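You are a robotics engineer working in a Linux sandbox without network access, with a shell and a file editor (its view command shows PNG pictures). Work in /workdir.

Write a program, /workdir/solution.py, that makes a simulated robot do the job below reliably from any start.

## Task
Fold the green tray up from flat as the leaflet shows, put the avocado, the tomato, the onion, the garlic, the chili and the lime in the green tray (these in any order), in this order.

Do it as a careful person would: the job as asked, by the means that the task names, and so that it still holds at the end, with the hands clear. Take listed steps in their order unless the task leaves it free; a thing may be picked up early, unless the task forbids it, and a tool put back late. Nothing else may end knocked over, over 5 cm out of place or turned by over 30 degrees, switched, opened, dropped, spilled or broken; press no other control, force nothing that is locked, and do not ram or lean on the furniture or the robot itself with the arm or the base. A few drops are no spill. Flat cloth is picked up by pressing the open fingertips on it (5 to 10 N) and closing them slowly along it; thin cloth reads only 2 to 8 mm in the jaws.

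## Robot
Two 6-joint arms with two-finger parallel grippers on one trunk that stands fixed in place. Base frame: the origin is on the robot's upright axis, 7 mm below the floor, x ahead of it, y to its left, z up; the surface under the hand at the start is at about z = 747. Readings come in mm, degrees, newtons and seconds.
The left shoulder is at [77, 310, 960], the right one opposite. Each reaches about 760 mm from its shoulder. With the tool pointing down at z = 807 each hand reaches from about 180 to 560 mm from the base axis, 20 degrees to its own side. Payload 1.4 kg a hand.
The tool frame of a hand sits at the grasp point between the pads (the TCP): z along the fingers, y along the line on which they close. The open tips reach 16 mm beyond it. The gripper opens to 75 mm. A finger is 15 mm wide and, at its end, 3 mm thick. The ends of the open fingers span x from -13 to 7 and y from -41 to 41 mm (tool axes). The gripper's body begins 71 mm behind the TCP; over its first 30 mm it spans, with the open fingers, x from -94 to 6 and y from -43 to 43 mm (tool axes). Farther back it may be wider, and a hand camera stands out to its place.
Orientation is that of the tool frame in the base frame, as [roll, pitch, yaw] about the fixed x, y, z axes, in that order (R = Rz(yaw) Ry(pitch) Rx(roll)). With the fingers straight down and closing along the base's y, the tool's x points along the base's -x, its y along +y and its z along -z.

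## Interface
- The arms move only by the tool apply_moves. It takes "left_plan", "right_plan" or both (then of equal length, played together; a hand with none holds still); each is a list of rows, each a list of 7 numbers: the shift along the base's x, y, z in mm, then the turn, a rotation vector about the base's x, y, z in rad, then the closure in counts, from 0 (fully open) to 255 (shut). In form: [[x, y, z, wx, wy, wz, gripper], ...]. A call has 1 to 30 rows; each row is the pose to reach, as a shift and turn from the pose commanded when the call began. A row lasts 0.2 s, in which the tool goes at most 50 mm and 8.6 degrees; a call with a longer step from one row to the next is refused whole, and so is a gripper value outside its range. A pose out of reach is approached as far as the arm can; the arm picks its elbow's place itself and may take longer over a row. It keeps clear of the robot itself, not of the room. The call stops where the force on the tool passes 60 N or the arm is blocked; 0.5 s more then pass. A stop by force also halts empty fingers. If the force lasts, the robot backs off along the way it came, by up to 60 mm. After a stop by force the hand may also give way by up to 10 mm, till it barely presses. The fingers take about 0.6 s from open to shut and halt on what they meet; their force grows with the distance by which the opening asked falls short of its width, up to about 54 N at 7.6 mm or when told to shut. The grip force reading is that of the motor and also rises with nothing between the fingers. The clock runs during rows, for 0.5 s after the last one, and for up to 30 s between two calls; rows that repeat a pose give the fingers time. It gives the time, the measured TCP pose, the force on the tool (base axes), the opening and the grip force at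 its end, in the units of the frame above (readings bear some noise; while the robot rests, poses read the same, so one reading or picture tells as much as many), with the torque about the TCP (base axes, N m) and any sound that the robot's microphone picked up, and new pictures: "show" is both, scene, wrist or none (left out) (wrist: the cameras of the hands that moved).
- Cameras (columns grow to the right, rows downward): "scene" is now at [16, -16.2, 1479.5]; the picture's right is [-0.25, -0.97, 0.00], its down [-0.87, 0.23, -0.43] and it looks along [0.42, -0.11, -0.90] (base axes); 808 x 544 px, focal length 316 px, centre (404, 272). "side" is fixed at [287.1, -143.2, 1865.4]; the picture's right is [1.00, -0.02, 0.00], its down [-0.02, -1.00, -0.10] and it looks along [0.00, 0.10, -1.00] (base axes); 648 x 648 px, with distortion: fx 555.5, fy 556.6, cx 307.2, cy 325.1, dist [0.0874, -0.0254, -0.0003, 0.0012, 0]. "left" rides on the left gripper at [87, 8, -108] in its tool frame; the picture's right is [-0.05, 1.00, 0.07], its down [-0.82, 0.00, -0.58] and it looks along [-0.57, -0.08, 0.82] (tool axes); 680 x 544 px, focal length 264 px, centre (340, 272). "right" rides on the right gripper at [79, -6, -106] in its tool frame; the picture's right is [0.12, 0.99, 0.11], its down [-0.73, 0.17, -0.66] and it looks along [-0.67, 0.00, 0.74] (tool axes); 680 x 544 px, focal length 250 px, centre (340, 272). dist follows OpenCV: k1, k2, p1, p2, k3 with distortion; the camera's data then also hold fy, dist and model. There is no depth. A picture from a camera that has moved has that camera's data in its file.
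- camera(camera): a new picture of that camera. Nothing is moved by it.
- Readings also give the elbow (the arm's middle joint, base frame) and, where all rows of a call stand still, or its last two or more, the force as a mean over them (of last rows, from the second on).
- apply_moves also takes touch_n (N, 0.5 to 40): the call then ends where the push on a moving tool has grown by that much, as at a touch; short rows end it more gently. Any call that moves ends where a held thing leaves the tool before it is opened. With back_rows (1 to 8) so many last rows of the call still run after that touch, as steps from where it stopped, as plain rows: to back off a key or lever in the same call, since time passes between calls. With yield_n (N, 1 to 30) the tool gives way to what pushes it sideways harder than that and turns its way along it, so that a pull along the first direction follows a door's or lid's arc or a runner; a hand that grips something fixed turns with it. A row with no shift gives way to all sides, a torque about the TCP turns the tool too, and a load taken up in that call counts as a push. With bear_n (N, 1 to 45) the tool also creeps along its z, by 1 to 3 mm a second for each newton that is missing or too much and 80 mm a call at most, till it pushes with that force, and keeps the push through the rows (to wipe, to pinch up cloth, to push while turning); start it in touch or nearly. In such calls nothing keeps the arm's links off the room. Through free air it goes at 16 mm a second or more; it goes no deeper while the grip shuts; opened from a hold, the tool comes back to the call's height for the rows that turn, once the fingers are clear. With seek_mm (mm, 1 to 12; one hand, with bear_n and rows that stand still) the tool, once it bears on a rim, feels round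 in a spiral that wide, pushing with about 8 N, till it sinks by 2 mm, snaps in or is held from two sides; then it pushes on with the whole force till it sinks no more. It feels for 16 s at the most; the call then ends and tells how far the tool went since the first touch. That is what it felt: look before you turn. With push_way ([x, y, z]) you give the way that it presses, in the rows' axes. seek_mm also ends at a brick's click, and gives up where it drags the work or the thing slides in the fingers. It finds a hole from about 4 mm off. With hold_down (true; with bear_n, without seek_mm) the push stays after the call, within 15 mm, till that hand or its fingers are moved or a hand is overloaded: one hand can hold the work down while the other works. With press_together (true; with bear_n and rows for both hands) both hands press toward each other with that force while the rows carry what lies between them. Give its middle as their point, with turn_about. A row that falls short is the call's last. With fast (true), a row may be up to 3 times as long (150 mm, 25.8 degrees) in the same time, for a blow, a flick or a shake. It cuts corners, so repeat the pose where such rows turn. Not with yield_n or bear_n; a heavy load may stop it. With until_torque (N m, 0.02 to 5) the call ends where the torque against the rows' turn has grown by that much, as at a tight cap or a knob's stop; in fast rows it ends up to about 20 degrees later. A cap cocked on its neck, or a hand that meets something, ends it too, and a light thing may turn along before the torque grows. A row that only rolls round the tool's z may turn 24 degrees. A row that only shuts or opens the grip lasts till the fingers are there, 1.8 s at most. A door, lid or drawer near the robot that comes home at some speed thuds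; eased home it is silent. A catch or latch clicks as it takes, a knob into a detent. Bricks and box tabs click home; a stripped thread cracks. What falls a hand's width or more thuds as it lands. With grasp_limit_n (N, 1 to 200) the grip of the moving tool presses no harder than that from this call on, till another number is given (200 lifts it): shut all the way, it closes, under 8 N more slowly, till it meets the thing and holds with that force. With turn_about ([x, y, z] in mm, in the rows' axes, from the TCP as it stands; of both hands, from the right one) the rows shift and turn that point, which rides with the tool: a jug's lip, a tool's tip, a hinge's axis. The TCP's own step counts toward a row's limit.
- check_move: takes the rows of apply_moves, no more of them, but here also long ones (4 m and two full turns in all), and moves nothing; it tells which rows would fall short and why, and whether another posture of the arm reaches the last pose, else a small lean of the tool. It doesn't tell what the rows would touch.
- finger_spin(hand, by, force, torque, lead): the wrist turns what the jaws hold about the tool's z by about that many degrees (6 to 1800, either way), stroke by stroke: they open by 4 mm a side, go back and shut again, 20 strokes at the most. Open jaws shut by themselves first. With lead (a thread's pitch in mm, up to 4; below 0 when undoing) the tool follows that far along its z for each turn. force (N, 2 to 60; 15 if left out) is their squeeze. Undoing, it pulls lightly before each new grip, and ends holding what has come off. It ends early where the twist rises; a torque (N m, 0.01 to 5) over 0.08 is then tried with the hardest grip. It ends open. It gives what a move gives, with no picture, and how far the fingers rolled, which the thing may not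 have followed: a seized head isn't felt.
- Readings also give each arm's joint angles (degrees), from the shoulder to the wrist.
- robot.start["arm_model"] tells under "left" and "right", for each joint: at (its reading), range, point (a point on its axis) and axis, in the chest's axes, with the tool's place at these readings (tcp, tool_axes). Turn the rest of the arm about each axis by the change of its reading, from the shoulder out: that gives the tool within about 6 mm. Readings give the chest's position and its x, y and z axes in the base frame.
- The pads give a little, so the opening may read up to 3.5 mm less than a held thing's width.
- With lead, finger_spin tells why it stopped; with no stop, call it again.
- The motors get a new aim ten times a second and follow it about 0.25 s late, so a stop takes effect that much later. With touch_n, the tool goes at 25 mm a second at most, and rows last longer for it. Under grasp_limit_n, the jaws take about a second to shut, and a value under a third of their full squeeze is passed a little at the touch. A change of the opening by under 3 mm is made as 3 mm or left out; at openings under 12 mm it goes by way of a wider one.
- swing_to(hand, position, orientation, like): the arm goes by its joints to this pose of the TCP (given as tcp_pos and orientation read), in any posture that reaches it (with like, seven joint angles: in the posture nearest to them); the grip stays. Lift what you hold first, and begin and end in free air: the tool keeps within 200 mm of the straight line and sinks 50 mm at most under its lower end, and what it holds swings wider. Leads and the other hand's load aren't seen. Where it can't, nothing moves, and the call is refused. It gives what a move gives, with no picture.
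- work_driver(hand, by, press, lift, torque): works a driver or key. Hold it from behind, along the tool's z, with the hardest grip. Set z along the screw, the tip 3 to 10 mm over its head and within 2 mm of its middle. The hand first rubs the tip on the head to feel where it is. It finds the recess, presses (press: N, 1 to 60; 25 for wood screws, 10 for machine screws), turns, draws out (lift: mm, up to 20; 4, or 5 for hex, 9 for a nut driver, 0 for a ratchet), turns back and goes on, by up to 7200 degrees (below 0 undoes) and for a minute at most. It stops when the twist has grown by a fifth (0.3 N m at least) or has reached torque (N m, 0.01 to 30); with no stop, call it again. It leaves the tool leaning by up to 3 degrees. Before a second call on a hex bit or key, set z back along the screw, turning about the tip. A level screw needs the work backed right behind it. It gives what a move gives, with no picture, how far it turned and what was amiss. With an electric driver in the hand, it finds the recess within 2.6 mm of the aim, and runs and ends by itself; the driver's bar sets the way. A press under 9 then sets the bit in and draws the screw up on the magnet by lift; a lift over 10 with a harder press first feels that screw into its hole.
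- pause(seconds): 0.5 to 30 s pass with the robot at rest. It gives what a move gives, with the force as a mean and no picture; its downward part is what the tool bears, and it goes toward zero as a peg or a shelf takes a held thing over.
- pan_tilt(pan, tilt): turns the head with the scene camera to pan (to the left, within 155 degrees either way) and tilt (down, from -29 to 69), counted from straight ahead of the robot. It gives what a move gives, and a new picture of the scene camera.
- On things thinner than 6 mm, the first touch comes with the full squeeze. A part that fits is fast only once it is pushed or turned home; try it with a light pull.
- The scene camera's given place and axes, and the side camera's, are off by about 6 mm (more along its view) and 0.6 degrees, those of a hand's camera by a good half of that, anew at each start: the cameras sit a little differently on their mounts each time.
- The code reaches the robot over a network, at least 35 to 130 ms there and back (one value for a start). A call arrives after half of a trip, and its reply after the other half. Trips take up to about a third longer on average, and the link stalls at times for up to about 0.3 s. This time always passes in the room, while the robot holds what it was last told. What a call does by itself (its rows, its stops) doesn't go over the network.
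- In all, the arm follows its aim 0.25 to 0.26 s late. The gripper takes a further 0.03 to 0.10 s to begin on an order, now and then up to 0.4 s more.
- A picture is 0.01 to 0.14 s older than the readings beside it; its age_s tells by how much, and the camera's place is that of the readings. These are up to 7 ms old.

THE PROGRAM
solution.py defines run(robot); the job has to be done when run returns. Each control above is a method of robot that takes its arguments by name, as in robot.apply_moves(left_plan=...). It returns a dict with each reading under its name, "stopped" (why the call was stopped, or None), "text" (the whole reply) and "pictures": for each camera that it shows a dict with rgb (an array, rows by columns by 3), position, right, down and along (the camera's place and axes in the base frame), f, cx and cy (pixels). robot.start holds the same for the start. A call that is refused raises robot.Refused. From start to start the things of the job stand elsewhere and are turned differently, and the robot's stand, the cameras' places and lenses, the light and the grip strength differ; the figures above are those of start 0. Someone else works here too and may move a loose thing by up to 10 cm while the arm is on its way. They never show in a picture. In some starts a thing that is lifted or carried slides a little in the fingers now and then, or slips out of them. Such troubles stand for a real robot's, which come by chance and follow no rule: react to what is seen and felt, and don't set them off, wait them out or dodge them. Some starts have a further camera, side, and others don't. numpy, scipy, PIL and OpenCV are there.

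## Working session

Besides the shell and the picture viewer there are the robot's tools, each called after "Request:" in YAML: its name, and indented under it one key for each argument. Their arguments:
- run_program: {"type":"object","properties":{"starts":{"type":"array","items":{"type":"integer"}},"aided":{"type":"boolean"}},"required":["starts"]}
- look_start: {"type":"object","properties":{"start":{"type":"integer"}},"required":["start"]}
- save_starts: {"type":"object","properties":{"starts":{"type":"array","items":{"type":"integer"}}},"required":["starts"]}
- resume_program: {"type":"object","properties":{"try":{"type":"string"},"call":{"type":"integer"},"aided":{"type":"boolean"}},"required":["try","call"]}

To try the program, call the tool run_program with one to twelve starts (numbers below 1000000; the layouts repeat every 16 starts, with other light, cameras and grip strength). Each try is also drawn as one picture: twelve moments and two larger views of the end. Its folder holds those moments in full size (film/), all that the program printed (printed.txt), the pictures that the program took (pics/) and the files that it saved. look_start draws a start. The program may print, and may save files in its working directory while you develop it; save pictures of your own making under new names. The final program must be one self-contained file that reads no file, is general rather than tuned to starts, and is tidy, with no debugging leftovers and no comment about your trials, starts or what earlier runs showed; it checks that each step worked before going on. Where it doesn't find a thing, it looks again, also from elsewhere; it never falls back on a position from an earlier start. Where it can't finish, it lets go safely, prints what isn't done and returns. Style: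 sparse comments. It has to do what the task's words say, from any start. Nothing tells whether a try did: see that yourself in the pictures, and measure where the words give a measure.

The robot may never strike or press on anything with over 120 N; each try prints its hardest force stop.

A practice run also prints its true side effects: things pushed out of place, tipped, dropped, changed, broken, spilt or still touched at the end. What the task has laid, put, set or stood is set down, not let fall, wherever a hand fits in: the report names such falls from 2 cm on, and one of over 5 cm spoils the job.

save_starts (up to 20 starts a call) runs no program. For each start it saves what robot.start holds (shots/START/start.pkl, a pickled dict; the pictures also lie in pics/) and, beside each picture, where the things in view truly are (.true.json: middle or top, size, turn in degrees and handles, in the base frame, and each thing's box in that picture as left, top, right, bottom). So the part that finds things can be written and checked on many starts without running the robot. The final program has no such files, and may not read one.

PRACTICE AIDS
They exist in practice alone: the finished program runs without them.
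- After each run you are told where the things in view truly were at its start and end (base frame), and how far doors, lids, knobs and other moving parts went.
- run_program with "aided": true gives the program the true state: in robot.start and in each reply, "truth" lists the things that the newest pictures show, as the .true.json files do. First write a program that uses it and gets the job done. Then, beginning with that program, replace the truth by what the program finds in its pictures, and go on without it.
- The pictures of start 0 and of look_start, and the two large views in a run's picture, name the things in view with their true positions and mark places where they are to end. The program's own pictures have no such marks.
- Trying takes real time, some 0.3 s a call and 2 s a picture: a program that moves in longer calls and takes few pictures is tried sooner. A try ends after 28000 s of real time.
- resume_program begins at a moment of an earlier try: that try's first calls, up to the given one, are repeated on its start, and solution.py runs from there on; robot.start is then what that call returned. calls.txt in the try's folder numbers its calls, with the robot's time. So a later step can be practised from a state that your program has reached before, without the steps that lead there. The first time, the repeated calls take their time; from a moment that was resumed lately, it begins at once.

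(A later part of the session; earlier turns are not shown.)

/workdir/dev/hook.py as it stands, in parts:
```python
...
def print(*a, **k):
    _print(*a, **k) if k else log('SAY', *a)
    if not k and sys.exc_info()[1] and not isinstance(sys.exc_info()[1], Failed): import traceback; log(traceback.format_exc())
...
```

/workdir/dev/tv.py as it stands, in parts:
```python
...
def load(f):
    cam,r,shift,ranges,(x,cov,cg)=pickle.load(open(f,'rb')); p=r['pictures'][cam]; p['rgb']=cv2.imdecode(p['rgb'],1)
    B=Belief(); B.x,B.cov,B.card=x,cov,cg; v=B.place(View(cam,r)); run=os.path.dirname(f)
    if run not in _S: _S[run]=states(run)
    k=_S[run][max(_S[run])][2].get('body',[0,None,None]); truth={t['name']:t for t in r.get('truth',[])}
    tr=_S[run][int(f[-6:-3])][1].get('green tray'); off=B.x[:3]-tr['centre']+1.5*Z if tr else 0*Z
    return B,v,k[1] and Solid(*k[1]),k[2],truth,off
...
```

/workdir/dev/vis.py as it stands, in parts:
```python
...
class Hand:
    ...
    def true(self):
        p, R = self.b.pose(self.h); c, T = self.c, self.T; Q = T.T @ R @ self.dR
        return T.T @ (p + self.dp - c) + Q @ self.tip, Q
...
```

```bash
cd /workdir && cat src/70_pick.py src/90_run.py; cat dev/hook.py
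```

```text
# ---------------------------------------------------------------- packing

SQUEEZE = {'tomato': 5, 'chili': 6, 'garlic': 8, 'lime': 8, 'onion': 10, 'avocado': 14}
PAD = np.array([-6, 0, -4.])  # the middle of the pads
CARRY = 104.  # height of a carried thing's middle
WALL_POINTS = np.array(box((-85, 85), range(-130, 131, 10), (20, 38, 55))
                       + box(range(-80, 81, 10), (-135, -125, 125, 135), (20, 38, 55)), float)
DECK = Solid(box((-200, 180), (-440, 440), (700, 826)))  # the plate that carries the arms
DECK_POINTS = np.array(box((90, 120, 150, 180), range(-440, 441, 12), [826]), float)
Hold = namedtuple('Hold', 'cost at R point width')  # at: a point of the thing; point: where that lies in the hand


def hand_shape(arm, width):
    return hand_solids(*WORLD, width)[:4] + [LENS.placed(arm.lens, np.eye(3))]


def hand_gap(shape, p, R, points):
    local = (points - p) @ R
    return min(solid.gap(local).min(initial=99) for solid in shape)


def lowest(shape, R):
    return min((solid.points @ R[2]).min() for solid in shape)


def crowded(gap, wanted):
    return max(wanted - gap, 0) ** 2 / 8


def obstacles(body, but):
    origin, axes = body.belief.tray()
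    others = [t for n, t in body.things.items() if n != but and n not in body.packed]
    others += [t.placed(origin, axes) for t in body.packed.values()]
    return np.vstack([DECK_POINTS, origin + WALL_POINTS @ axes.T] + [t.surface() for t in others])


def way_out(body, arm, hold):
    """The places and orientations by which a thing is lifted and drawn out in front of the leaflet."""
    level = body.belief.x[2]
    above = np.array([*(hold.at - 75 * hold.R[:, 2])[:2], level + CARRY - min(hold.R[2] @ (arm.lens - hold.point), 0)])
    clear = np.array([np.clip(above[0], 330, 390), above[1], level + CARRY])
    return (above, hold.R), (clear, arm.reaching(clear))


def leaflet_gap(body, arm, hold, shape):
    if not body.leaflet:
        return np.inf
    (above, R), (clear, upright) = way_out(body, arm, hold)
    poses = [(hold.at, R)] + [(above + t * (clear - above), turn(t * turn_of(upright @ R.T)) @ R) for t in (0, .25, .5)]
    corners, hand = body.leaflet.points, np.vstack([solid.points for solid in shape]) - hold.point
    frame = np.vstack([np.linspace(corners[i], corners[i + 1], 20) for i in (0, 2)])
    return min(min(body.leaflet.gap(at + hand @ R.T).min(), hand_gap(shape, at - R @ hold.point, R, frame)) for at, R in poses)


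def plan_grasp(body, arm, thing, like=None):
    """The most upright grasp across the thing that is within reach, clear of all else and leaves the thing in view."""
    out, points, options = unit((thing.centre - arm.shoulder) * [1, 1, 0]), obstacles(body, thing.name), []
    points = points[norm(points - thing.centre) < 260]
    leans = [(0, 0), *itertools.product([*range(4, 48, 4), *range(48, 70, 2)], (0, 25, -25, 60, -60)),
             *itertools.product(range(8, 29, 4), (130, 180, -130))]
    for (lean, swerve), spin in itertools.product(leans, range(-100, 101, 10)):
        R = turn(lean * np.cross(turn(swerve * Z) @ out, Z)) @ turn((heading(out) + spin) * Z) @ DOWN
        askew = abs(R[:, 1] @ thing.axes[:, 0]) * ((thing.radii[0] + thing.blunt[0]) / 2 - thing.radii[1])
        change = 0 if like is None else min(angle_between(R, like) / 10, 2)
        repeat = sum(angle_between(R, failed) < 18 for failed in body.failed_grasps[thing.name])
        options.append((lean / 5 + askew ** 2 / 5 + 25 * R[2, 1] ** 2 + (spin / 70) ** 2 + change + 3 * repeat, R))
    best = Hold(90, *[None] * 4)
    arm.use(WORLD)
    for base, R in sorted(options, key=lambda o: o[0]):
        if base >= best.cost:
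            break
        if arm.joints(thing.waist, R, 8 * Z)[1] < 4:
            continue
        span, up = 2 * max(thing.extent(R[:, 1]), thing.extent(-R[:, 1])), Z - R[2, 1] * R[:, 1]
        for play, depth in itertools.product((26, 14), (0, 4, 8)):
            width = min(span + play, OPEN)
            shape, p = hand_shape(arm, width), thing.waist - R @ (PAD + depth * Z)
            p += max(thing.centre[2] - thing.radii[2] + 2 - lowest(shape, R) - p[2], 0) * up / up[2]
            hold = Hold(0, thing.waist, R, (thing.waist - p) @ R, width)
            cost = (base + depth ** 2 / 10 + crowded(-hold.point[0], 3) + crowded(-hold.point[2], -9) * 6
                    + crowded(hand_gap(shape[:2], p, R, thing.surface()), 10) * 4 + crowded(hand_gap(shape, p, R, points), 10)
                    + crowded(arm.joints(p, R, 0 * Z)[1], 12))
            if cost < best.cost:
                eye = p + R @ arm.lens
                cost += crowded(leaflet_gap(body, arm, hold, shape), 25) / 2 + 40 * np.mean(DECK.entry(eye, thing.surface() - eye, 5) < 1)
                best = min(best, hold._replace(cost=cost), key=lambda h: h.cost)
    return best if best.at is not None else None


def plan_place(arm, held, width, others):
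    """Where and how to set a held thing down, in the tray's frame. Each hand fills the tray from its own end."""
    shape, points = hand_shape(arm, width), np.vstack([WALL_POINTS] + [t.surface() for t in others])
    spots, options = np.array(box(range(-60, 61, 6), range(-100, 101, 8), [0]), float), []
    for yaw, lean in itertools.product(range(-30, 121, 30), (0, 14, 28)):
        R = turn(lean * np.cross(unit([3, -arm.side, 0]), Z)) @ turn(-arm.side * yaw * Z) @ DOWN
        thing = held.placed(-R @ held.centre, R)
        dip = thing.extent(-Z) - thing.radii[2]
        places = spots + (CARD + thing.radii[2] + min(dip, 6)) * Z
        gaps = [INSIDE @ abs(way[:2]) - places @ way - thing.extent(way) for way in (X, Y, -X, -Y)]
        for other in others:
            away = (places - other.centre) * [1, 1, 0]
            gaps.append(norm(away) - other.extent(unit(away)) - thing.extent(-unit(away)))
        costs = (np.maximum(10 - np.array(gaps), 0) ** 2).sum(0) / 8 + lean / 5 + dip / 3 - (arm.side * places[:, 1] + abs(places[:, 0])) / 12
        options += [(cost, at, R) for cost, at in zip(costs, places)]
    best = Hold(np.inf, *[None] * 4)
    arm.use()
    for base, at, R in sorted(options, key=lambda o: o[0]):
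        if base >= best.cost:
            break
        cost = base + crowded(hand_gap(shape, at - R @ held.centre, R, points), 8)
        if cost < best.cost and arm.joints(at, R, held.centre)[1] > 8:
            best = Hold(cost, at, R, held.centre, width)
    if best.at is None:
        raise Failed('the tray is out of reach')
    return best


class Errand:
    """Takes one thing from the table to the tray."""

    def __init__(self, body, thing):
        self.body, self.thing, self.name, self.felt_level = body, thing, thing.name, None
        self.arm = body.arms[1 if thing.centre[1] > 0 else -1]
        self.held = None
        self.plan()

    def plan(self, like=None):
        """Plans the grasp. A long thing that lies far off and across the arm is first to be swivelled."""
        body, arm, thing = self.body, self.arm, self.thing
        self.hold, self.swivel, out = plan_grasp(body, arm, thing, like), 0, (thing.centre - arm.shoulder)[:2]
        swivel = (heading(out) - heading(thing.axes[:, 0]) + 90) % 180 - 90
        if self.name in TAPERED and abs(swivel) > 25 and norm(out) > 570:
            hold = plan_grasp(body, arm, Thing(self.name, thing.centre, turn(swivel * Z) @ thing.axes, thing.radii), like)
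            if hold and (not self.hold or hold.cost + 8 < self.hold.cost):
                self.hold, self.swivel = hold._replace(cost=hold.cost + 8), swivel

    def holding(self):
        return self.arm.width == 0 and self.arm.opening() > 10

    def locate(self, touching=False):
        """Finds the thing with the hand camera, unless that is too low down, and tells how far off it was."""
        body, (p, R), known = self.body, self.arm.tool(), self.thing
        if (p + R @ self.arm.lens)[2] > body.belief.x[2] + 68:
            seen = identify(body, body.view(self.arm.hand), self.felt_level if touching else None)
            if self.name not in seen and not touching:
                body.empty_spots.append(known.centre)
                raise Failed('the %s is no longer in sight' % self.name)
            body.things.update({name: thing for name, thing in seen.items() if name == self.name or thing.doubt < 1.3})
            self.thing = seen.get(self.name, known)
            if touching and self.thing.doubt > known.doubt + .45:  # the hand's shadow spoils the outline
                self.thing = known.placed(self.thing.middle - known.middle)
        self.thing = self.thing.placed(((self.felt_level or body.belief.x[2]) + self.thing.radii[2] - self.thing.centre[2]) * Z)
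        return norm((self.thing.middle - known.middle)[:2])

    def replan(self):
        """Looks at the thing and plans its grasp anew. Tells whether that is much the same as before."""
        moved, before = self.locate(), self.hold
        self.plan(before.R)
        if not self.hold:
            raise Failed('there is no room to grasp the %s' % self.name)
        return moved < 20 and angle_between(self.hold.R, before.R) < 25

    def lower(self, at, way, beyond=0):
        """Comes the last bit of the way and presses on a little. Tells whether nothing stopped it early."""
        arm = self.arm
        arm.to(at - way, step=15)
        aim = at + np.clip(at - way - arm.where(), -4, 4) * [1, 1, 0]
        arm.add(aim, step=6)
        return not arm.to(aim - beyond * Z, step=4, touch_n=12) or norm(arm.where() - at) < 16

    def feel_table(self, at):
        """Presses the fingertips down from a place just over the table, which tells its level as this arm reads it."""
        arm = self.arm
        for depth in (7, 12, 17, 22):
            arm.to(at - depth * Z, step=4)
            if arm.force()[2] > 5:
                break
        p, R = arm.tool()
        self.felt_level = p[2] + lowest(hand_shape(arm, arm.width)[:2], R)

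    def feel_short(self):
        """Does so a little short of the thing, for a hand that has to lean too far to do it astride the thing."""
        arm, ahead = self.arm, unit(self.hold.R[:, 2] * [1, 1, 0])
        at = np.r_[(self.thing.centre - (self.thing.extent(-ahead) + 45) * ahead)[:2], self.body.belief.x[2] + 2]
        arm.to(at + 50 * Z, turn(heading(ahead) * Z) @ turn(-38 * Y) @ DOWN, TIP)
        self.lower(at, -20 * Z)
        self.feel_table(at)
        arm.to(at + 50 * Z, step=15)

    def sweep_round(self):
        """Swivels the thing by drawing its nearer end towards the arm with the shut fingertips."""
        arm, thing = self.arm, self.thing
        out, along = thing.centre - arm.shoulder, unit(thing.axes[:, 0] * [1, 1, 0])
        along *= -np.sign(out @ along) * (thing.radii[0] + thing.blunt[0])
        pivot, behind = np.r_[thing.middle[:2], self.body.belief.x[2] + 4] - .3 * along, unit(self.swivel * np.cross(along, Z))

        def spot(angle, gap):
            return pivot + turn(angle * Z) @ (.6 * along + (thing.radii[1] + gap) * behind)

        arm.to(spot(0, 16) + 70 * Z, turn(heading(out) * Z) @ turn(-34 * Y) @ DOWN, TIP, width=0)
        self.lower(spot(0, 16), -25 * Z)
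        for angle in np.linspace(0, self.swivel, 8):
            arm.add(spot(angle, -3), push=-Z, step=4)
        arm.to(spot(self.swivel, 15) + 70 * Z, step=15)

    def leans_far(self):
        shape = hand_shape(self.arm, self.hold.width)
        return lowest(shape[2:], self.hold.R) < lowest(shape[:2], self.hold.R) + 15

    def close_in(self):
        """Comes nearer look by look, and starts from above again where the thing has moved."""
        body, arm = self.body, self.arm
        clear, upright = way_out(body, arm, self.hold)[1]
        arm.use(WORLD).to(clear + 30 * Z, upright, self.hold.point, width=OPEN, grasp_limit_n=200)
        for _ in range(6):
            above, R = way_out(body, arm, self.hold)[0]
            arm.to(above, R, self.hold.point)
            settled = self.replan()
            if self.swivel:
                return
            if not settled:
                continue
            if self.leans_far() and not self.felt_level:
                self.feel_short()
                continue
            arm.to(self.hold.at - 52 * self.hold.R[:, 2], self.hold.R, self.hold.point, width=self.hold.width, step=15)
            if self.replan():
                return
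            arm.to(above)
        raise Failed('the %s does not lie still' % self.name)

    def grasp(self):
        body, arm, hold = self.body, self.arm, self.hold
        arm.R, arm.point, arm.width = hold.R, hold.point, hold.width
        if not self.lower(hold.at, 48 * hold.R[:, 2]):
            raise Failed('something is in the way at the %s' % self.name)
        if not self.leans_far():
            self.feel_table(hold.at)
        if self.locate(True) > 24:
            raise Failed('the %s has moved' % self.name)
        at, self.hold = self.thing.waist, hold._replace(at=self.thing.waist)
        arm.to(at, step=5)
        short = np.clip(at - arm.where(), -3, [3, 3, 0])
        if norm(short) > 2:
            arm.to(at + short, step=5)
        arm.grip(0, SQUEEZE[self.name])
        body.call('pause', seconds=1)
        if arm.opening() < 2 * self.thing.radii[1] - 11:
            arm.grip(hold.width, 200)
            raise Failed('the jaws missed the %s' % self.name)
        held = self.thing.seen_from(*arm.tool())
        squared = turn(np.cross(held.axes[:, 0], unit(held.axes[:, 0] * [1, 0, 1])) / RAD * (self.name in TAPERED))  # by the jaws
        self.held = Thing(self.name, held.centre * [1, 0, 1], squared @ held.axes, held.radii)
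        body.lifted.add(self.name)
        arm.add(at + 15 * Z, step=8)
        for at, R in way_out(body, arm, self.hold):
            arm.to(at, R, step=18)

    def sight_tray(self):
        """Carries the thing over the tray and makes sure where that stands."""
        body, arm, belief = self.body, self.arm, self.body.belief
        for _ in range(3):
            frame = arm.use().frame
            arm.to([30, 10 * arm.side, CARRY], turn(-45 * arm.side * Z) @ DOWN, self.held.centre, step=20)
            if not body.look(arm.hand, 4).fits:
                aside = np.array([380, frame[0][1] + 330 * arm.side, frame[0][2] + CARRY])
                arm.use(WORLD).to(aside, DOWN, self.held.centre, step=20)
                if not sight_tray(belief, body.view('scene')):
                    break
            if not strayed(belief, frame):
                return
        raise Failed('the tray was not found')

    def release(self, hold):
        arm = self.arm
        arm.to(arm.where() + Z * (arm.force()[2] > 5), step=5)
        kept = self.holding()
        arm.grip(hold.width, SQUEEZE[self.name])
        arm.to(hold.at - 45 * hold.R[:, 2], step=10)
        return kept

    def deliver(self):
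        body, arm, others = self.body, self.arm, list(self.body.packed.values())
        for _ in range(3):
            if self.holding():
                self.sight_tray()
            if not self.holding():
                raise Failed('the %s slipped out of the fingers' % self.name)
            spot = plan_place(arm, self.held, min(arm.opening() + 11, OPEN), others)
            others.append(self.held.placed(spot.at - spot.R @ spot.point, spot.R))
            arm.to([*spot.at[:2], CARRY], spot.R, spot.point, step=20)
            if self.lower(spot.at, (spot.at[2] - CARRY + 10) * Z, 5):
                if self.release(spot):
                    body.packed[self.name] = others[-1]
                    body.things[self.name] = others[-1].placed(*body.belief.tray())
                return
            arm.to([*spot.at[:2], CARRY], step=15)
        raise Failed('there is no room in the tray for the %s' % self.name)

    def put_back(self):
        arm, hold = self.arm, self.hold
        arm.rise(CARRY - 15)
        for at, R in way_out(self.body, arm, hold)[::-1]:
            arm.to(at, R, hold.point, step=18)
        self.lower(hold.at, -20 * Z, 5)
        self.release(hold)

    def run(self):
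        try:
            self.close_in()
            if self.swivel:
                self.sweep_round()
            else:
                self.grasp()
                self.deliver()
        except Failed as trouble:
            print('Looking again: %s.' % trouble)
            self.arm.queue = []
            if self.hold:
                self.body.failed_grasps[self.name].append(self.hold.R)
            if self.holding():
                self.put_back()


def pack(body):
    """Packs the things one by one, the large and the easy ones first."""
    tries, body.empty_spots, body.failed_grasps = dict.fromkeys(KINDS, 0), [], {name: [] for name in KINDS}
    survey(body)
    while len(body.packed) < len(KINDS):
        errands = [Errand(body, thing) for name, thing in body.things.items() if name not in body.packed and tries[name] < 6]
        errands = [errand for errand in errands if errand.hold]
        if not errands:
            raise Failed('the rest was not found or could not be taken')
        errand = min(errands, key=lambda e: e.hold.cost + 8 * tries[e.name] - e.thing.radii[0] / 3)
        tries[errand.name] += 1
        errand.run()
        survey(body)


def run(robot):
    body = Body(robot)
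    try:
        fold_tray(body)
        persist(pack, body)
    except Exception as trouble:
        print('Stopped: %s.' % trouble)
    try:
        body.let_go()
    except Exception as trouble:
        print('The hands may not be clear: %s.' % trouble)
    undone = ['folding the tray'] * (not body.belief.finished) + ['packing the ' + name for name in KINDS if name not in body.packed]
    print('Not done: %s.' % ', '.join(undone) if undone else 'The tray is folded and packed.')
import pickle, glob, time, sys
np.set_printoptions(precision=1, suppress=True, linewidth=220)
_log = None
def log(*a):
    global _log
    if _log is None: _log = open('log.txt', 'a')
    print(*a, file=_log, flush=True)
_print = print
def print(*a, **k):
    _print(*a, **k) if k else log('SAY', *a)
    if not k and sys.exc_info()[1] and not isinstance(sys.exc_info()[1], Failed): import traceback; log(traceback.format_exc())
def short(n):
    if n[0] == 'wall': return 'B' if n[1] > 0 else 'F'
    if n[0] == 'ear': return ('l' if n[2] > 0 else 'r') + ('b' if n[1] > 0 else 'f')
    return ('L' if n[1] > 0 else 'R') + {'outer': 'o', 'rim': 't', 'inner': 'i'}[n[0]]
def truename(n, flip):
    fb = lambda s: 'back' if s * flip > 0 else 'front'; lr = lambda s: 'left' if s * flip > 0 else 'right'
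    if n[0] == 'wall': return 'green tray %s wall' % fb(n[1])
    if n[0] == 'ear': return 'green tray %s %s ear' % (lr(n[2]), fb(n[1]))
    return 'green tray %s %s' % (lr(n[1]), {'outer': 'outer wall', 'rim': 'wall top', 'inner': 'inner wall'}[n[0]])
_Body = Body
class Body(_Body):
    def __init__(self, robot):
        if robot.start['time_s']: robot.start['pictures'] = {h: {'position': 0 * Z} for h in HANDS}
        _Body.__init__(self, robot); self.n = 0; self.truth = {}; self.extra = {}; self.note(robot.start); self.resumed = False
        for f in ['/workdir/runs/%s/state2.pk' % SRC] if self.reading['time_s'] else []:
            with open(f, 'rb') as fh:
                try:
                    while True:
                        k, st = pickle.load(fh)
                        if st[0] == AT: best = st; self.resumed = True
                except EOFError: pass
            if self.resumed:
                self.n, self.truth, self.extra, bel, arms = best; self.belief.__dict__.update(bel)
                for s in arms:
                    a = self.arms[s]; a.__dict__.update(arms[s]); a.queue = []; a.command = Row(*a.command) if len(a.command) > 2 else Row(*a.command, a.width, 0 * Z, 40.)
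                k = self.extra.get('body')
                if k: self.clicks, self.table_edge = k[0], k[2]; self.leaflet = k[1] and Solid(*k[1]); self.things, self.packed = ({n: Thing(*v) for n, v in d.items()} for d in self.extra.get('things', ({}, {})))
                self.workplace = self.extra.get('workplace') or self.belief.tray(); self.stage = self.extra.get('stage'); self.lifted = self.extra.get('lifted', set())
                for s, a in self.arms.items():
                    if 'lens' not in arms[s]: r = robot.camera(camera=a.hand); p, R = read_pose(robot.start, a.hand); a.lens = (r['pictures'][a.hand]['position'] - p) @ R; globals()['AT'] += 1
                break
        assert self.resumed or not self.reading['time_s']
        import atexit; atexit.register(self.save); self.n = globals().get('AT', self.n) if self.resumed else 0
    def key(self): return (self.reading['time_s'], [round(v) for h in HANDS for v in self.reading[h + '_tcp_pos']])
    def save(self):
        self.extra['workplace'] = self.workplace; self.extra['stage'] = self.stage; self.extra['lifted'] = self.lifted
        self.extra['body'] = self.clicks, self.leaflet and (self.leaflet.points, self.leaflet.planes), self.table_edge
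        self.extra['things'] = [{n: (t.name, t.centre, t.axes, t.radii) for n, t in d.items()} for d in (self.things, self.packed)]
        with open('state2.pk', 'ab') as f:
            pickle.dump((self.key(), (self.n, self.truth, self.extra, {k: v for k, v in self.belief.__dict__.items() if k != 'seen'},
                                      {s: {k: tuple(v) if k == 'command' else v for k, v in a.__dict__.items() if k not in ('body', 'queue')} for s, a in self.arms.items()})), f)
    def note(self, r):
        self.now = {t['name']: t for t in r.get('truth', [])}; self.truth.update(self.now)
    def call(self, control, **kw):
        self.save(); self.n += 1
        r = _Body.call(self, control, **kw); self.note(r)
        if control == 'apply_moves':
            f = sys._getframe(1)
            while f.f_code.co_name in ('run', 'to', 'grip', 'run_both', 'play', 'brace') and f.f_back.f_code.co_name != '<module>': f = f.f_back
            with open('moves.txt', 'a') as fh:
                for h in HANDS:
                    if h + '_plan' in kw: a = self.arms[SIDE[h]]; print('#%d' % self.n, f.f_code.co_name, h[0], a.where().round().astype(int), 'w%.1f' % a.opening(), 'g%.0f' % r[h + '_gripper_force'], a.force().round().astype(int), file=fh)
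        extra = [l for l in r['text'].split('\n') if l and not l.startswith(('left_', 'right_', 'chest', 'head', 'time_s', 'left joints', 'right joints', 'taken', 'stops so far'))]
        if r.get('stopped') and not extra: extra = ['STOP ' + r['stopped'][:60]]
        if extra and (control != 'check_move' or 'short' in r['text']): log('  #%d' % self.n, ' | '.join(extra).replace('the force on the tool changed by as much as was asked; the commanded pose now lies on the row\'s line, as far along as the tool got', 'touch').replace('out of reach, approached as far as the arm can', 'OOR')[:170])
        return r
    def play(self, plans, **o):
        r = _Body.play(self, plans, **o)
        with open('servo.txt', 'a') as fh:
            for a in plans: print(self.n, a.side, '%.1f' % norm(a.command.push), *('%.2f' % v for v in np.r_[inverse(a.hand, a.command.p, a.command.R), inverse(a.hand, *read_pose(r, a.hand)), r[a.hand + '_wrist_force']]), file=fh)
        return r
    def look(self, camera, shift=.5, ranges=None, tag=None):
        B = self.belief; before = B.x.copy(), B.cov.copy(), dict(B.card)
        v = _Body.look(self, camera, shift, ranges)
        r = dict(v.reading); pic = dict(r['pictures'][camera]); pic['rgb'] = cv2.imencode('.png', pic['rgb'], [cv2.IMWRITE_PNG_COMPRESSION, 1])[1]; r['pictures'] = {camera: pic}
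        pickle.dump((camera, r, shift, ranges, before), open('look%03d.pk' % self.n, 'wb'))
        self.report(tag or (lambda f: f.f_back.f_code.co_name if f.f_code.co_name == 'inspect' else '~' + f.f_code.co_name)(sys._getframe(1)), camera, 'ok' if v.fits else 'NOFIT', ranges)
        return v
    def view(self, camera):
        v = _Body.view(self, camera); B = self.belief
        if sys._getframe(1).f_code.co_name != 'look':
            r = dict(v.reading); pic = dict(r['pictures'][camera]); pic['rgb'] = cv2.imencode('.png', pic['rgb'], [cv2.IMWRITE_PNG_COMPRESSION, 1])[1]; r['pictures'] = {camera: pic}
            pickle.dump((camera, r, 3, None, (B.x.copy(), B.cov.copy(), dict(B.card))), open('view%03d.pk' % self.n, 'wb'))
        return v
    def peek(self, camera, tag=''):
        self.call('camera', camera=camera); self.report(tag, camera, '', None, False)
    def report(self, tag, camera, text, ranges, est=True):
        B = self.belief; t = self.truth.get('green tray'); flip = -1 if t and t['yaw'] > 0 else 1; out = []
        for n in HINGES:
            a = B.angle(*n); tr = self.now.get(truename(n, flip), {}).get('now'); old = self.extra.get(n, (0, 0))
            if (ranges and n in ranges) or abs(a - old[0]) > 2.5 or (tr is not None and (abs(tr - old[1]) > 1.5 or (est and abs(tr - a) > 5))):
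                out.append(short(n) + ('%.0f' % a if est else '') + ('' if tr is None else '(%.0f)' % tr)); self.extra[n] = a, old[1] if tr is None else tr
        if est: out.append('T%s' % B.x[:4].round(0).astype(int))
        if camera in HANDS:
            a = self.arms[SIDE[camera]]; p, R = a.tool(); o, T = B.tray()
            out.append('tip%s w%.0f F%s' % (((p + R @ a.point - o + (B.x[B.JITTER[:3]] if est else 0)) @ T).round(0).astype(int), a.opening(), a.force().round(0).astype(int)))
        log('#%d %s %s %s' % (self.n, tag, camera[0], text), *out)

_survey, _plan_slide, _identify, _Errand = survey, plan_slide, identify, Errand
def I(v): return str(np.round(v).astype(int).tolist()).replace(' ', '')
def err(body, g):
    t = body.truth.get('green tray'); off = body.belief.x[:3] - t['centre'] + 1.5 * Z if t else 0 * Z
    return I((g.middle - off - (body.truth[g.name]['centre'] if g.name in body.truth else 0))[:2])
def survey(body):
    _survey(body)
    log('#%d survey T' % body.n, I(body.belief.x[:4]), '' if body.leaflet else 'NOLEAF', *[(n[0].upper() if n in body.packed else n[0]) + err(body, g) + '%.1f' % g.doubt for n, g in sorted(body.things.items())])
def plan_slide(body):
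    r = _plan_slide(body); log('  plan', I(r[0]), I(r[-1])); return r
def identify(body, view, level=None):
    r = _identify(body, view, level); n = body.extra.get('target')
    if view.name in HANDS:
        p, R = body.arms[SIDE[view.name]].tool()
        log('#%d ~sees' % body.n, *([err(body, r[n]), I(2 * r[n].radii[:2]), 'z%.0f' % (r[n].centre[2] - r[n].radii[2] - body.belief.x[2]), 'in' + I((r[n].centre - p) @ R), '%.1f' % r[n].doubt] if n in r else ['NOT', list(r)]))
    return r
class Errand(_Errand):
    def run(self):
        self.body.extra['target'] = self.name; _Errand.run(self)
    def sweep_round(self):
        log('#%d SWEEP' % self.body.n, self.name, '%.0f cost%.0f' % (self.swivel, self.hold.cost), self.body.truth.get(self.name)); _Errand.sweep_round(self)
    def grasp(self):
        _Errand.grasp(self); log('#%d pick' % self.body.n, self.name, 'w%.1f' % self.arm.opening(), self.body.truth.get(self.name, {}).get('size', [0, 0])[1], I(self.held.centre))
    def feel_table(self, at):
        _Errand.feel_table(self, at); log('#%d ~felt' % self.body.n, '%.0f' % (self.felt_level - self.body.belief.x[2]), 'F' + I(self.arm.force()))
    def lower(self, at, way, beyond=0):
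        r = _Errand.lower(self, at, way, beyond); arm = self.arm; R = arm.R
        log('#%d ~lower' % arm.body.n, I(at), 'lean%.0f yaw%.0f' % (np.degrees(np.arccos(min(-R[2, 2], 1))), np.degrees(np.arctan2(-R[0, 1], R[1, 1]))), 'w%.0f' % arm.opening(), I(arm.where() - at), 'F' + I(arm.force()), '' if r else 'BLOCKED'); return r
```

```bash
cd /workdir && grep -n "chili" -B3 -A3 runs/114_start117/log.txt | cut -c1-200 | head -60; echo ------; grep -n "chili" -B4 -A3 runs/114_start118/log.txt | cut -c1-200 | head -60; awk '{print length}' /tmp/all.py | sort -n | tail -70 | tr '\n' ' '
```

```text
75-#370 ~felt -2 F[-2,1,9]
76-#371 ~sees [-7,0] [94,25] z-2 in[-16,0,6] 1.4
77-  #375 stopped in row 7 (left hand): the held thing left the tool; the commanded pose is now the measured one
78:#377 pick chili w0.0 27.0 [3,0,9]
79:SAY Looking again: the chili slipped out of the fingers.
80-#381 survey T [386,36,743,0]  A[-3,0]0.6 c[-4,3]1.0 g[-3,1]0.3 l[-4,3]0.5 o[4,0]0.7 t[1,0]1.3
81-#384 ~sees [-12,-1] [51,50] z0 in[4,-3,86] 0.8
82-#386 ~sees [-7,-1] [50,49] z0 in[-11,-1,50] 0.8
--
103-#446 ~lower [356,419,752] lean0 yaw71 w51 [1,0,0] F[-1,0,0] 
104-#447 ~felt -2 F[2,1,10]
105-#448 ~sees [-6,1] [95,25] z-2 in[-17,-1,6] 1.4
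106:#453 pick chili w25.5 27.0 [2,0,7]
107-#455 ~sight_tray l ok Ri90(84) T[379  35 743   0] tip[ 33  11 106] w26 F[-4  3  0]
108-#458 ~lower [-54,4,15] lean0 yaw-30 w26 [1,1,-3] F[0,0,4] 
109-#465 survey T [382,35,743,0]  A[-3,0]0.7 C[3,-1]1.3 G[-2,2]0.4 L[-1,0]0.6 o[2,0]0.7 t[0,1]1.3
------
96-#465 ~sees [-5,3] [95,25] z-0 in[-21,1,53] 1.2
97-#467 ~lower [214,335,747] lean28 yaw-30 w52 [0,0,0] F[0,0,0] 
98-#468 ~felt -0 F[4,-1,10]
99-#469 ~sees NOT []
100:#474 pick chili w19.2 27.0 [-21,0,1]
101-  #475 stopped in row 7 (left hand): the held thing left the tool; the commanded pose is now the measured one
102-#477 ~sight_tray l ok T[389   8 738  -1] tip[ 32  12 104] w0 F[-4  4 -1]
103:SAY Looking again: the chili slipped out of the fingers.
104-#481 survey T [391,7,738,-1]  A[5,2]0.8 c[1,3]1.4 g[-1,-3]0.5 L[1,1]1.2 O[-3,-1]1.4 t[0,-2]1.1
105-#484 ~sees [3,10] [55,52] z-0 in[-4,10,87] 0.8
106-#486 ~sees [-1,0] [56,52] z-2 in[-3,-10,54] 1.0
--
124-#540 ~sees [2,-1] [95,24] z-2 in[-16,0,63] 1.0
125-#542 ~lower [415,221,747] lean0 yaw-23 w49 [0,0,1] F[-1,1,1] 
126-#543 ~felt -1 F[-3,0,8]
127-#544 ~sees [1,-1] [96,24] z-1 in[-15,0,6] 1.3
128:#549 pick chili w17.4 27.0 [-16,0,9]
129-#551 ~sight_tray l ok T[389   7 737  -1] tip[ 30  10 104] w17 F[-4  3  0]
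130-#554 ~lower [42,12,14] lean0 yaw-0 w17 [-1,0,0] F[-1,1,5] 
131-#561 survey T [390,7,737,-1]  A[7,2]1.4 C[2,1]1.7 G[-1,1]1.0 L[2,1]1.5 O[-2,0]1.8 T[-1,-1]1.8
120 121 121 121 121 121 121 121 121 122 122 122 122 122 122 122 123 123 123 123 124 124 124 125 125 125 125 126 126 126 127 127 127 127 127 127 127 127 127 127 127 128 128 128 128 128 128 129 130 130 130 130 131 131 131 131 131 131 133 134 134 135 135 136 137 138 140 140 140 142 
```

```bash
cd /workdir && ls shots | head -40 | tr '\n' ' '; ls shots/3 shots/3/pics; cat dev/mv.sh; cat dev/sv.py; cat dev/pg.py; cat dev/last.sh; cat dev/brief.sh
```

```text
0 1 10 11 12 13 14 15 16 17 18 19 2 20 21 22 23 24 25 26 27 28 29 3 30 31 4 5 6 7 8 9 shots/3:
pics
start.pkl

shots/3/pics:
000_left.json
000_left.png
000_left.true.json
000_right.json
000_right.png
000_right.true.json
000_scene.json
000_scene.png
000_scene.true.json
000_side.json
000_side.png
000_side.true.json
#!/bin/bash
# mv.sh RUN from to
awk -v a=$2 -v b=$3 '{n=substr($1,2)+0} n>=a&&n<=b' /workdir/runs/$1*/moves.txt | sed 's/  */ /g; s/\[ /[/g' | cut -c1-70
# sv.py RUN n... : redo identify on saved views and draw
__name__='x'; exec(open('/workdir/dev/tv.py').read())
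class Bd: pass
def redo(run,n,level=None):
    f=(glob.glob(f'{run}/view{n:03d}.pk')+glob.glob(f'{run}/look{n:03d}.pk'))[0]; B,v,leaf,edge,truth,off=load(f); B.finished=B.x[B.FOLD].min()>60
    ex=_S[run][n][2]; b=Bd(); b.belief=B; b.leaflet=leaf; b.empty_spots=[]; b.surveyed={}; b.lifted=ex.get('lifted',set()); ex=_S[run][n-1][2]
    b.things,b.packed=({k:Thing(*x) for k,x in d.items()} for d in ex.get('things',({},{})))
    if v.name=='scene': sight_tray(B,v)
    r=identify(b,v,level); T=_S[run][n][1]
    os.environ.get('Q') or print(n,*['%s%s%s z%.0f %.1f'%(k[0],(t.middle-off-T[k]['centre'])[:2].round().astype(int).tolist(),(2*t.radii[:2]).round().astype(int).tolist(),t.centre[2]-t.radii[2]-B.x[2],t.doubt) for k,t in r.items()])
    return draw(v,r.values())
ims=[]
for a in sys.argv[1:]:
    if '_' in a: run=glob.glob('/workdir/runs/'+a)[0]
    else: ims.append(redo(run,int(a)))
c=min(len(ims),3 if len(ims) not in (4,7,8,10,11,12) else 4); grid(ims,c,min(680,1400//c))
# pg.py RUN from to [cols] : the program's pictures between two call numbers
import sys,glob,cv2,numpy as np
run=glob.glob('/workdir/runs/'+sys.argv[1])[0]; a,b=map(int,sys.argv[2:4]); cols=int(sys.argv[4]) if len(sys.argv)>4 else 4
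calls=[int(l.split()[0]) for l in open(run+'/calls.txt') if l.split()[-1] in('camera','pan_tilt')]
fs=sorted(f for f in glob.glob(run+'/pics/*.png') if not f.split('/')[-1].startswith('000')); assert len(fs)==len(calls),(len(fs),len(calls))
ims=[]
for n,f in zip(calls,fs):
    if a<=n<=b and (n+1 not in calls or 'scene' not in f):
        im=cv2.resize((255*(cv2.imread(f)/255.)**.7).astype(np.uint8),(1400//cols,1120//cols),interpolation=cv2.INTER_AREA); cv2.putText(im,'%d %s'%(n,f.split('_')[-1][0]),(4,20),0,.7,(0,0,255),2); ims.append(im)
while len(ims)%cols: ims.append(ims[0]*0)
cv2.imwrite('/workdir/view/a.png',np.vstack([np.hstack(ims[i:i+cols]) for i in range(0,len(ims),cols)])); print(len(ims))
#!/bin/bash
ls -d /workdir/runs/* | sort | tail -${1:-1}
#!/bin/bash
# counts of steps and anything unusual
for r in $(/workdir/dev/last.sh $1); do echo -n "== $(basename $r) "; for k in plan raise_wall crease_wall fold_ear start_flap close_end; do echo -n "${k:0:2}$(grep -c " $k " $r/log.txt) "; done
grep -v "survey\|plan\|~\|: touch$\|raise_wall\|crease_wall\|fold_ear\|start_flap\|close_end\|hold_down\|tuck_ears\|heard: click\(, click\)*$" $r/log.txt | sed 's/  */ /g; s/^#[0-9]* pick \(.\)[a-z]* w/\1/; s/\.0 \[/[/; s/; the commanded pose.*//; s/ (the readings are.*//; s/ (1 is at the shoulder)//' | cut -c1-130 | head -${2:-30} | tr '\n' ';'; echo; done
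```

```bash
cd /workdir && for f in src/*.py; do awk -v f=$(basename $f) 'length>120{print f":"NR": "$0}' $f; done; which black ruff autopep8 yapf 2>/dev/null
```

```text
10_arm.py:60:     return [FINGER[s].placed(p + s * width / 2 * R[:, 1], R) for s in (1, -1)] + [b.placed(p, R) for b in (PALM, CUFF, CAMERA)]
20_card.py:22:                     rows += [[*(a + t * (b - a)) * m, CARD / 2, d[1] * m[0], -d[0] * m[1], 0] for m in np.multiply(flips, mirror)]
20_card.py:40:                                   [([(edge, 0), (edge, EAR_ROOT)], both_y), ([(85, EAR_ROOT), (85, 0)], both_y)], (s, 1))
20_card.py:44:                                    [([(88.3, HALF_LENGTH + 4), (88.3, top)], both_x), ([(0, 132), (80, 132)], both_x)], (1, s))
20_card.py:48:                                    [([(84, rim), (81.1, end), (65, end)], both_x), ([(28, end), (0, end)], both_x)], (1, s))
30_est.py:5:     return cv2.remap(image, flat, None, cv2.INTER_LINEAR, borderMode=cv2.BORDER_REPLICATE).reshape(uv.shape[:-1] + image.shape[2:])
30_est.py:15:         self.colour = np.log(self.rgb) @ np.float32([[1, 0, 0], [-1, -1, 1], [0, 1, 0]])  # redness, blueness, brightness
30_est.py:64:         usable = self.shows(points) & (abs(spread) > np.where(slot, .3, .12)) & (before > -3) & (behind > np.where(slot, -12, 12))
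30_est.py:69:             red, green, _ = np.moveaxis(sample(self.rgb, uv[usable, None] + steps[:, None] * across[usable, None]), 2, 0)
30_est.py:110:         self.cov = np.diag(np.square([50, 50, 15, 20] + [.05] * 12 + [3, 3, 3, .6, 1, 1.2] + arm * 2 + [6, 6, 9, .9, .6, .6] + [1] * 6))
30_est.py:175:             view.robot += hand_solids(*self.tool(hand, view.reading), view.reading[hand + '_grip_width'])[:4 + (hand != view.name)]
30_est.py:201:             seen = view.find_edges(points, outward, normals, ~(carried.any(1) | self.finished), panel_solids(poses), reach)
30_est.py:210:                 J[:, self.FOLD[i]] = np.cross(points - p - R @ panel.pivot, pull) @ R @ panel.axis * RAD * carried[ok, i]
30_est.py:232:         points, outward, normals = (np.einsum('aij,nj->ani', turns, v[::2]).reshape(-1, 3) for v in (points - pivot, outward, normals))
40_motion.py:16:     return [end._replace(p=start.p + t * (end.p - start.p), R=turn(t * spin) @ start.R, push=start.push + t * (end.push - start.push))
40_motion.py:58:         """The command for a waypoint. Where a joint would be at its end or the wrist would meet the leaflet, the hand leans."""
40_motion.py:99:             self.body.play({self: [self.answer((2 + force * share) * unit(astray)) for share in (.5, 1, 1, 1, 1, .5, 0)]})
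50_scene.py:54:     triples = np.reshape(list(itertools.permutations(centres[areas >= max(60, np.sort(areas)[-12:][0])], 3)), (-1, 3, 2))
50_scene.py:62:         return LEAFLET.placed(np.array([foot.real, foot.imag, level]), turn(np.angle(spin[error.argmin()], deg=True) * Z))
50_scene.py:120:     """Fits a kind of thing to an outline. spread: how unsure the table's level is; surveyed: the thing as the head saw it."""
50_scene.py:128:         return Thing(name, np.array([*shape[:2], level + spread * shape[5] + radii[2]]), turn(shape[2] * Z) @ slope, radii)
50_scene.py:133:         return np.r_[np.arcsinh(guess.graze(view.eye, rays) * norm(at - view.eye) / norm(guess.centre - view.eye) / 1.5), usual, shift]
50_scene.py:135:     fits = [least_squares(misfit, [*at[:2], start, .02, 0, 0, 0], x_scale=[1, 1, 5, .03, .03, .3, .03], max_nfev=30, ftol=1e-4)
50_scene.py:154:         card, self.hidden = view.cover(panel_solids(belief.panels()), 3), view.cover(view.robot + [leaflet] * bool(leaflet), 5)
50_scene.py:157:         table = self.table_colour(view.on_level(uv[::4, ::4], self.level) - belief.x[:3], ~(card | self.hidden)[::4, ::4])
50_scene.py:162:         detail = blur(abs(blur(view.colour[..., 2], .4 * self.grain) - blur(view.colour[..., 2], 1 + .5 * self.grain)), self.grain)
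50_scene.py:170:         ribbed = cv2.erode(cv2.dilate((rough & ~self.hidden).astype(np.uint8), disc(2 * self.grain)), disc(3 * self.grain + 1)) > 0
50_scene.py:188:         for mask, whole, kinds in [(m, m, ['garlic']) for m in self.faint] + [(m, self.bold, KINDS) for m in self.masks]:
50_scene.py:190:             core = cv2.morphologyEx(cv2.morphologyEx(core, cv2.MORPH_CLOSE, disc(self.grain)), cv2.MORPH_OPEN, disc(self.grain))
50_scene.py:204:             beside, ring = (tuple(np.clip(outline + r * outward + .5, 0, view.size - 1).astype(int).T[::-1]) for r in (2.5, 4 + 12 * scale))
50_scene.py:205:             step = norm((sample(view.colour, outline + 2 * outward) - sample(view.colour, outline - 3 * outward)) * [1, 1, .3])
50_scene.py:212:                     thing = fit_thing(view, name, (outline + .3 * outward)[sharp], middle, level, spread, surveyed.get(name))
50_scene.py:214:                     thing.doubt += 1 - bare + .5 * (1 - sharp.mean()) + 1.5 * amiss + max(3 - shading / .02, 0) + max(1.5 - 2.5 * filled, 0)
50_scene.py:227:             thing.doubt += min(away / 150, 1.2 if close_up or thing.name in body.packed else .3) + 3 * (close_up and away > 150)
50_scene.py:230:         if thing.doubt < 2.8 and all(min(other.gap(thing.centre), thing.gap(other.centre)) > 2 for other in found.values()):
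50_scene.py:263:         found.update({n: thing for n, thing in identify(body, view).items() if n not in found or thing.doubt < found[n].doubt})
50_scene.py:271:     body.things, body.surveyed = {**{n: thing.placed(*belief.tray()) for n, thing in body.packed.items()}, **found}, found
55_slide.py:6:     for along, height, yaw, lean in ((90, 110, 0, (0, 0)), (20, 70, 0, (-15, -20)), (130, 70, 20, (15, 15)), (0, 70, 50, (-25, 0)),
55_slide.py:33:         return np.maximum(radius - np.min([norm(np.maximum(b, 0)) + np.minimum(b.max(-1), 0) for b in beyond], axis=0), 0)
55_slide.py:38:         ends = [thing.centre + (thing.extent(way) - thing.radii[1]) * way for way in (thing.axes[:, 0], -thing.axes[:, 0])]
55_slide.py:51:         faults = [overhang + 10, np.max(ear, axis=0) - 485, np.max(floor, axis=0) - 485, 2 * (384 - poses[..., 0]), *crowding]
55_slide.py:92:         spots = [SLOT * [sx, s, 0] for sx in (-1, 1) if sx < 0 or belief.angle('wall', 1) < 15] if flat else [(-15, 90 * s, 0)]
55_slide.py:93:         choices = [(spot, np.array([[x, y, belief.x[2]] + turn(yaw * Z) @ spot for x, y, yaw in way])) for spot in spots]
55_slide.py:94:         spot, track = min(choices, key=lambda c: max(abs(norm((c[1] - arm.shoulder)[:, :2]) - 350).max(), 420 - c[1][:, 0].min()))
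60_fold.py:4: WALL_COURSE = np.array([(0, 19, 66, 13, 4), (12, 19, 60, 15, 4), (28, 19, 54, 15, 2), (60, 10, 30, 11, 0), (88, 10, 30, 8, 0)])
60_fold.py:5: FLAP_COURSE = np.array([(0, 19, 40, 6, 2), (8, 24, 40, 5.5, 2.5), (25, 40, 40, 4, 2.5), (50, 40, 40, 4, 2), (64, 30, 35, 4, 1)])
60_fold.py:64:                 turn(yaw * np.cross(across, out)) @ turn(roll * np.cross(Z, out)) @ turn(tilt * np.cross(Z, across)) @ upright,
60_fold.py:93:         return np.array([sx * (HALF_WIDTH + 42 * cos(angle) + 5 * sin(angle)), y, 1.5 + 42 * sin(angle) - 3 * cos(angle)])
60_fold.py:122:         return np.array([sx * (HALF_WIDTH + up * cos(wall) - along * sin(angle) * sin(wall)), arm.side * (EAR_ROOT + along * cos(angle)),
60_fold.py:145:     """Sweeps the flap up and over the ears with the back of a finger, and ends with the jaws astride the double wall."""
60_fold.py:147:         arm.add(at_end(arm, inward, height), DOWN, TIP - arm.side * (width / 2 + 1.5) * Y, up * Z - arm.side * ahead * Y, width, 6)
60_fold.py:152:     for waypoint in ((-120, 6, 0, 0, 0), (-108, 6, 0, 2, 0), (-99, 27, 0, 3, 1), (-87, 46, 0, 4, 1), (-72, 63, 0, 4, 1), (-54, 75, 0, 4, 1),
60_fold.py:161:     for inward, height, width, down in ((36, 42, 52, 4), (32, 34, 36, 4), (26, 27, 28, 4), (30, 20, 33, 1), (30, 10, 33, 1)):
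60_fold.py:170:     """Does the same for a flap that is curled already: one finger pushes its wall upright, the other comes down on the curl."""
60_fold.py:173:     for inward, height, roll, width, ahead in ((-66, 100, 35, 72, 0), (-64, 20, 35, 72, 0), (-35, 29, 35, 72, 2), (-2, 40, 35, 72, 5),
60_fold.py:174:                                                (-2, 42, 35, 48, 5), (-2, 37, 15, 42, 4), (-2, 28, 0, 32, 3), (-3, 11, 0, 33, 0)):
60_fold.py:235:     for effort in until(lambda: belief.angle('wall', sx) > 32, (1, 1, 1.15, .9, 1.25, 1.1), 'a long wall would not come up'):
60_fold.py:251:     for press in until(lambda: body.belief.angle('outer', arm.side) > 8, (5, 3, 7, 1, 5), 'an end flap would not come up'):
60_fold.py:262:         for depth in until(lambda: body.belief.angle('ear', sx, arm.side) > 72, (140, 150, 158), 'an ear does not stay in'):
70_pick.py:52:     return min(min(body.leaflet.gap(at + hand @ R.T).min(), hand_gap(shape, at - R @ hold.point, R, frame)) for at, R in poses)
70_pick.py:81:                     + crowded(hand_gap(shape[:2], p, R, thing.surface()), 10) * 4 + crowded(hand_gap(shape, p, R, points), 10)
70_pick.py:85:                 cost += crowded(leaflet_gap(body, arm, hold, shape), 25) / 2 + 40 * np.mean(DECK.entry(eye, thing.surface() - eye, 5) < 1)
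70_pick.py:103:         costs = (np.maximum(10 - np.array(gaps), 0) ** 2).sum(0) / 8 + lean / 5 + dip / 3 - (arm.side * places[:, 1] + abs(places[:, 0])) / 12
70_pick.py:133:             hold = plan_grasp(body, arm, Thing(self.name, thing.centre, turn(swivel * Z) @ thing.axes, thing.radii), like)
70_pick.py:152:         self.thing = self.thing.placed(((self.felt_level or body.belief.x[2]) + self.thing.radii[2] - self.thing.centre[2]) * Z)
70_pick.py:195:         pivot, behind = np.r_[thing.middle[:2], self.body.belief.x[2] + 4] - .3 * along, unit(self.swivel * np.cross(along, Z))
70_pick.py:252:         squared = turn(np.cross(held.axes[:, 0], unit(held.axes[:, 0] * [1, 0, 1])) / RAD * (self.name in TAPERED))  # by the jaws
70_pick.py:330:         errands = [Errand(body, thing) for name, thing in body.things.items() if name not in body.packed and tries[name] < 6]
90_run.py:12:     undone = ['folding the tray'] * (not body.belief.finished) + ['packing the ' + name for name in KINDS if name not in body.packed]
```

```bash
cd /workdir && python3 - <<'E'
import cv2,json,numpy as np
ims=[]
for s in range(16,32):
    im=cv2.imread(f'shots/{s}/pics/000_scene.png'); t=json.load(open(f'shots/{s}/pics/000_scene.true.json'))
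    t=t if isinstance(t,list) else t.get('things',t)
    l=[x for x in t if 'leaf' in x['name']]
    if not l: print(s,'none',[x['name'] for x in t][:3]); ims.append(np.zeros((220,340,3),np.uint8)); continue
    k=[k for k in l[0] if 'box' in k][0]; a,b,c,d=map(int,l[0][k])
    ims.append(cv2.resize(im[max(b,0):d,max(a,0):c],(340,220),interpolation=cv2.INTER_CUBIC))
cv2.imwrite('view/a.png',np.vstack([np.hstack(ims[i:i+4]) for i in range(0,16,4)]))
E
```

```text
16 none ['green tray', 'avocado', 'green tray inside']
17 none ['green tray', 'avocado', 'green tray inside']
18 none ['green tray', 'avocado', 'green tray inside']
19 none ['green tray', 'avocado', 'green tray inside']
20 none ['green tray', 'avocado', 'green tray inside']
21 none ['green tray', 'avocado', 'green tray inside']
22 none ['green tray', 'avocado', 'green tray inside']
23 none ['green tray', 'avocado', 'green tray inside']
24 none ['green tray', 'avocado', 'green tray inside']
25 none ['green tray', 'avocado', 'green tray inside']
26 none ['green tray', 'avocado', 'green tray inside']
27 none ['green tray', 'avocado', 'green tray inside']
28 none ['green tray', 'avocado', 'green tray inside']
29 none ['green tray', 'avocado', 'green tray inside']
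30 none ['green tray', 'avocado', 'green tray inside']
31 none ['green tray', 'avocado', 'green tray inside']
```

```bash
cd /workdir && python3 - <<'E'
import cv2,glob,numpy as np
ims=[]
for r in sorted(glob.glob('runs/114_*')):
    f=sorted(x for x in glob.glob(r+'/pics/*scene.png') if '/000' not in x)[0]
    im=cv2.imread(f); ims.append(cv2.resize(im[20:290,170:640],(470,270)))
cv2.imwrite('view/a.png',np.vstack([np.hstack(ims[i:i+3]) for i in range(0,12,3)]))
E
```

```text
(no output)
```

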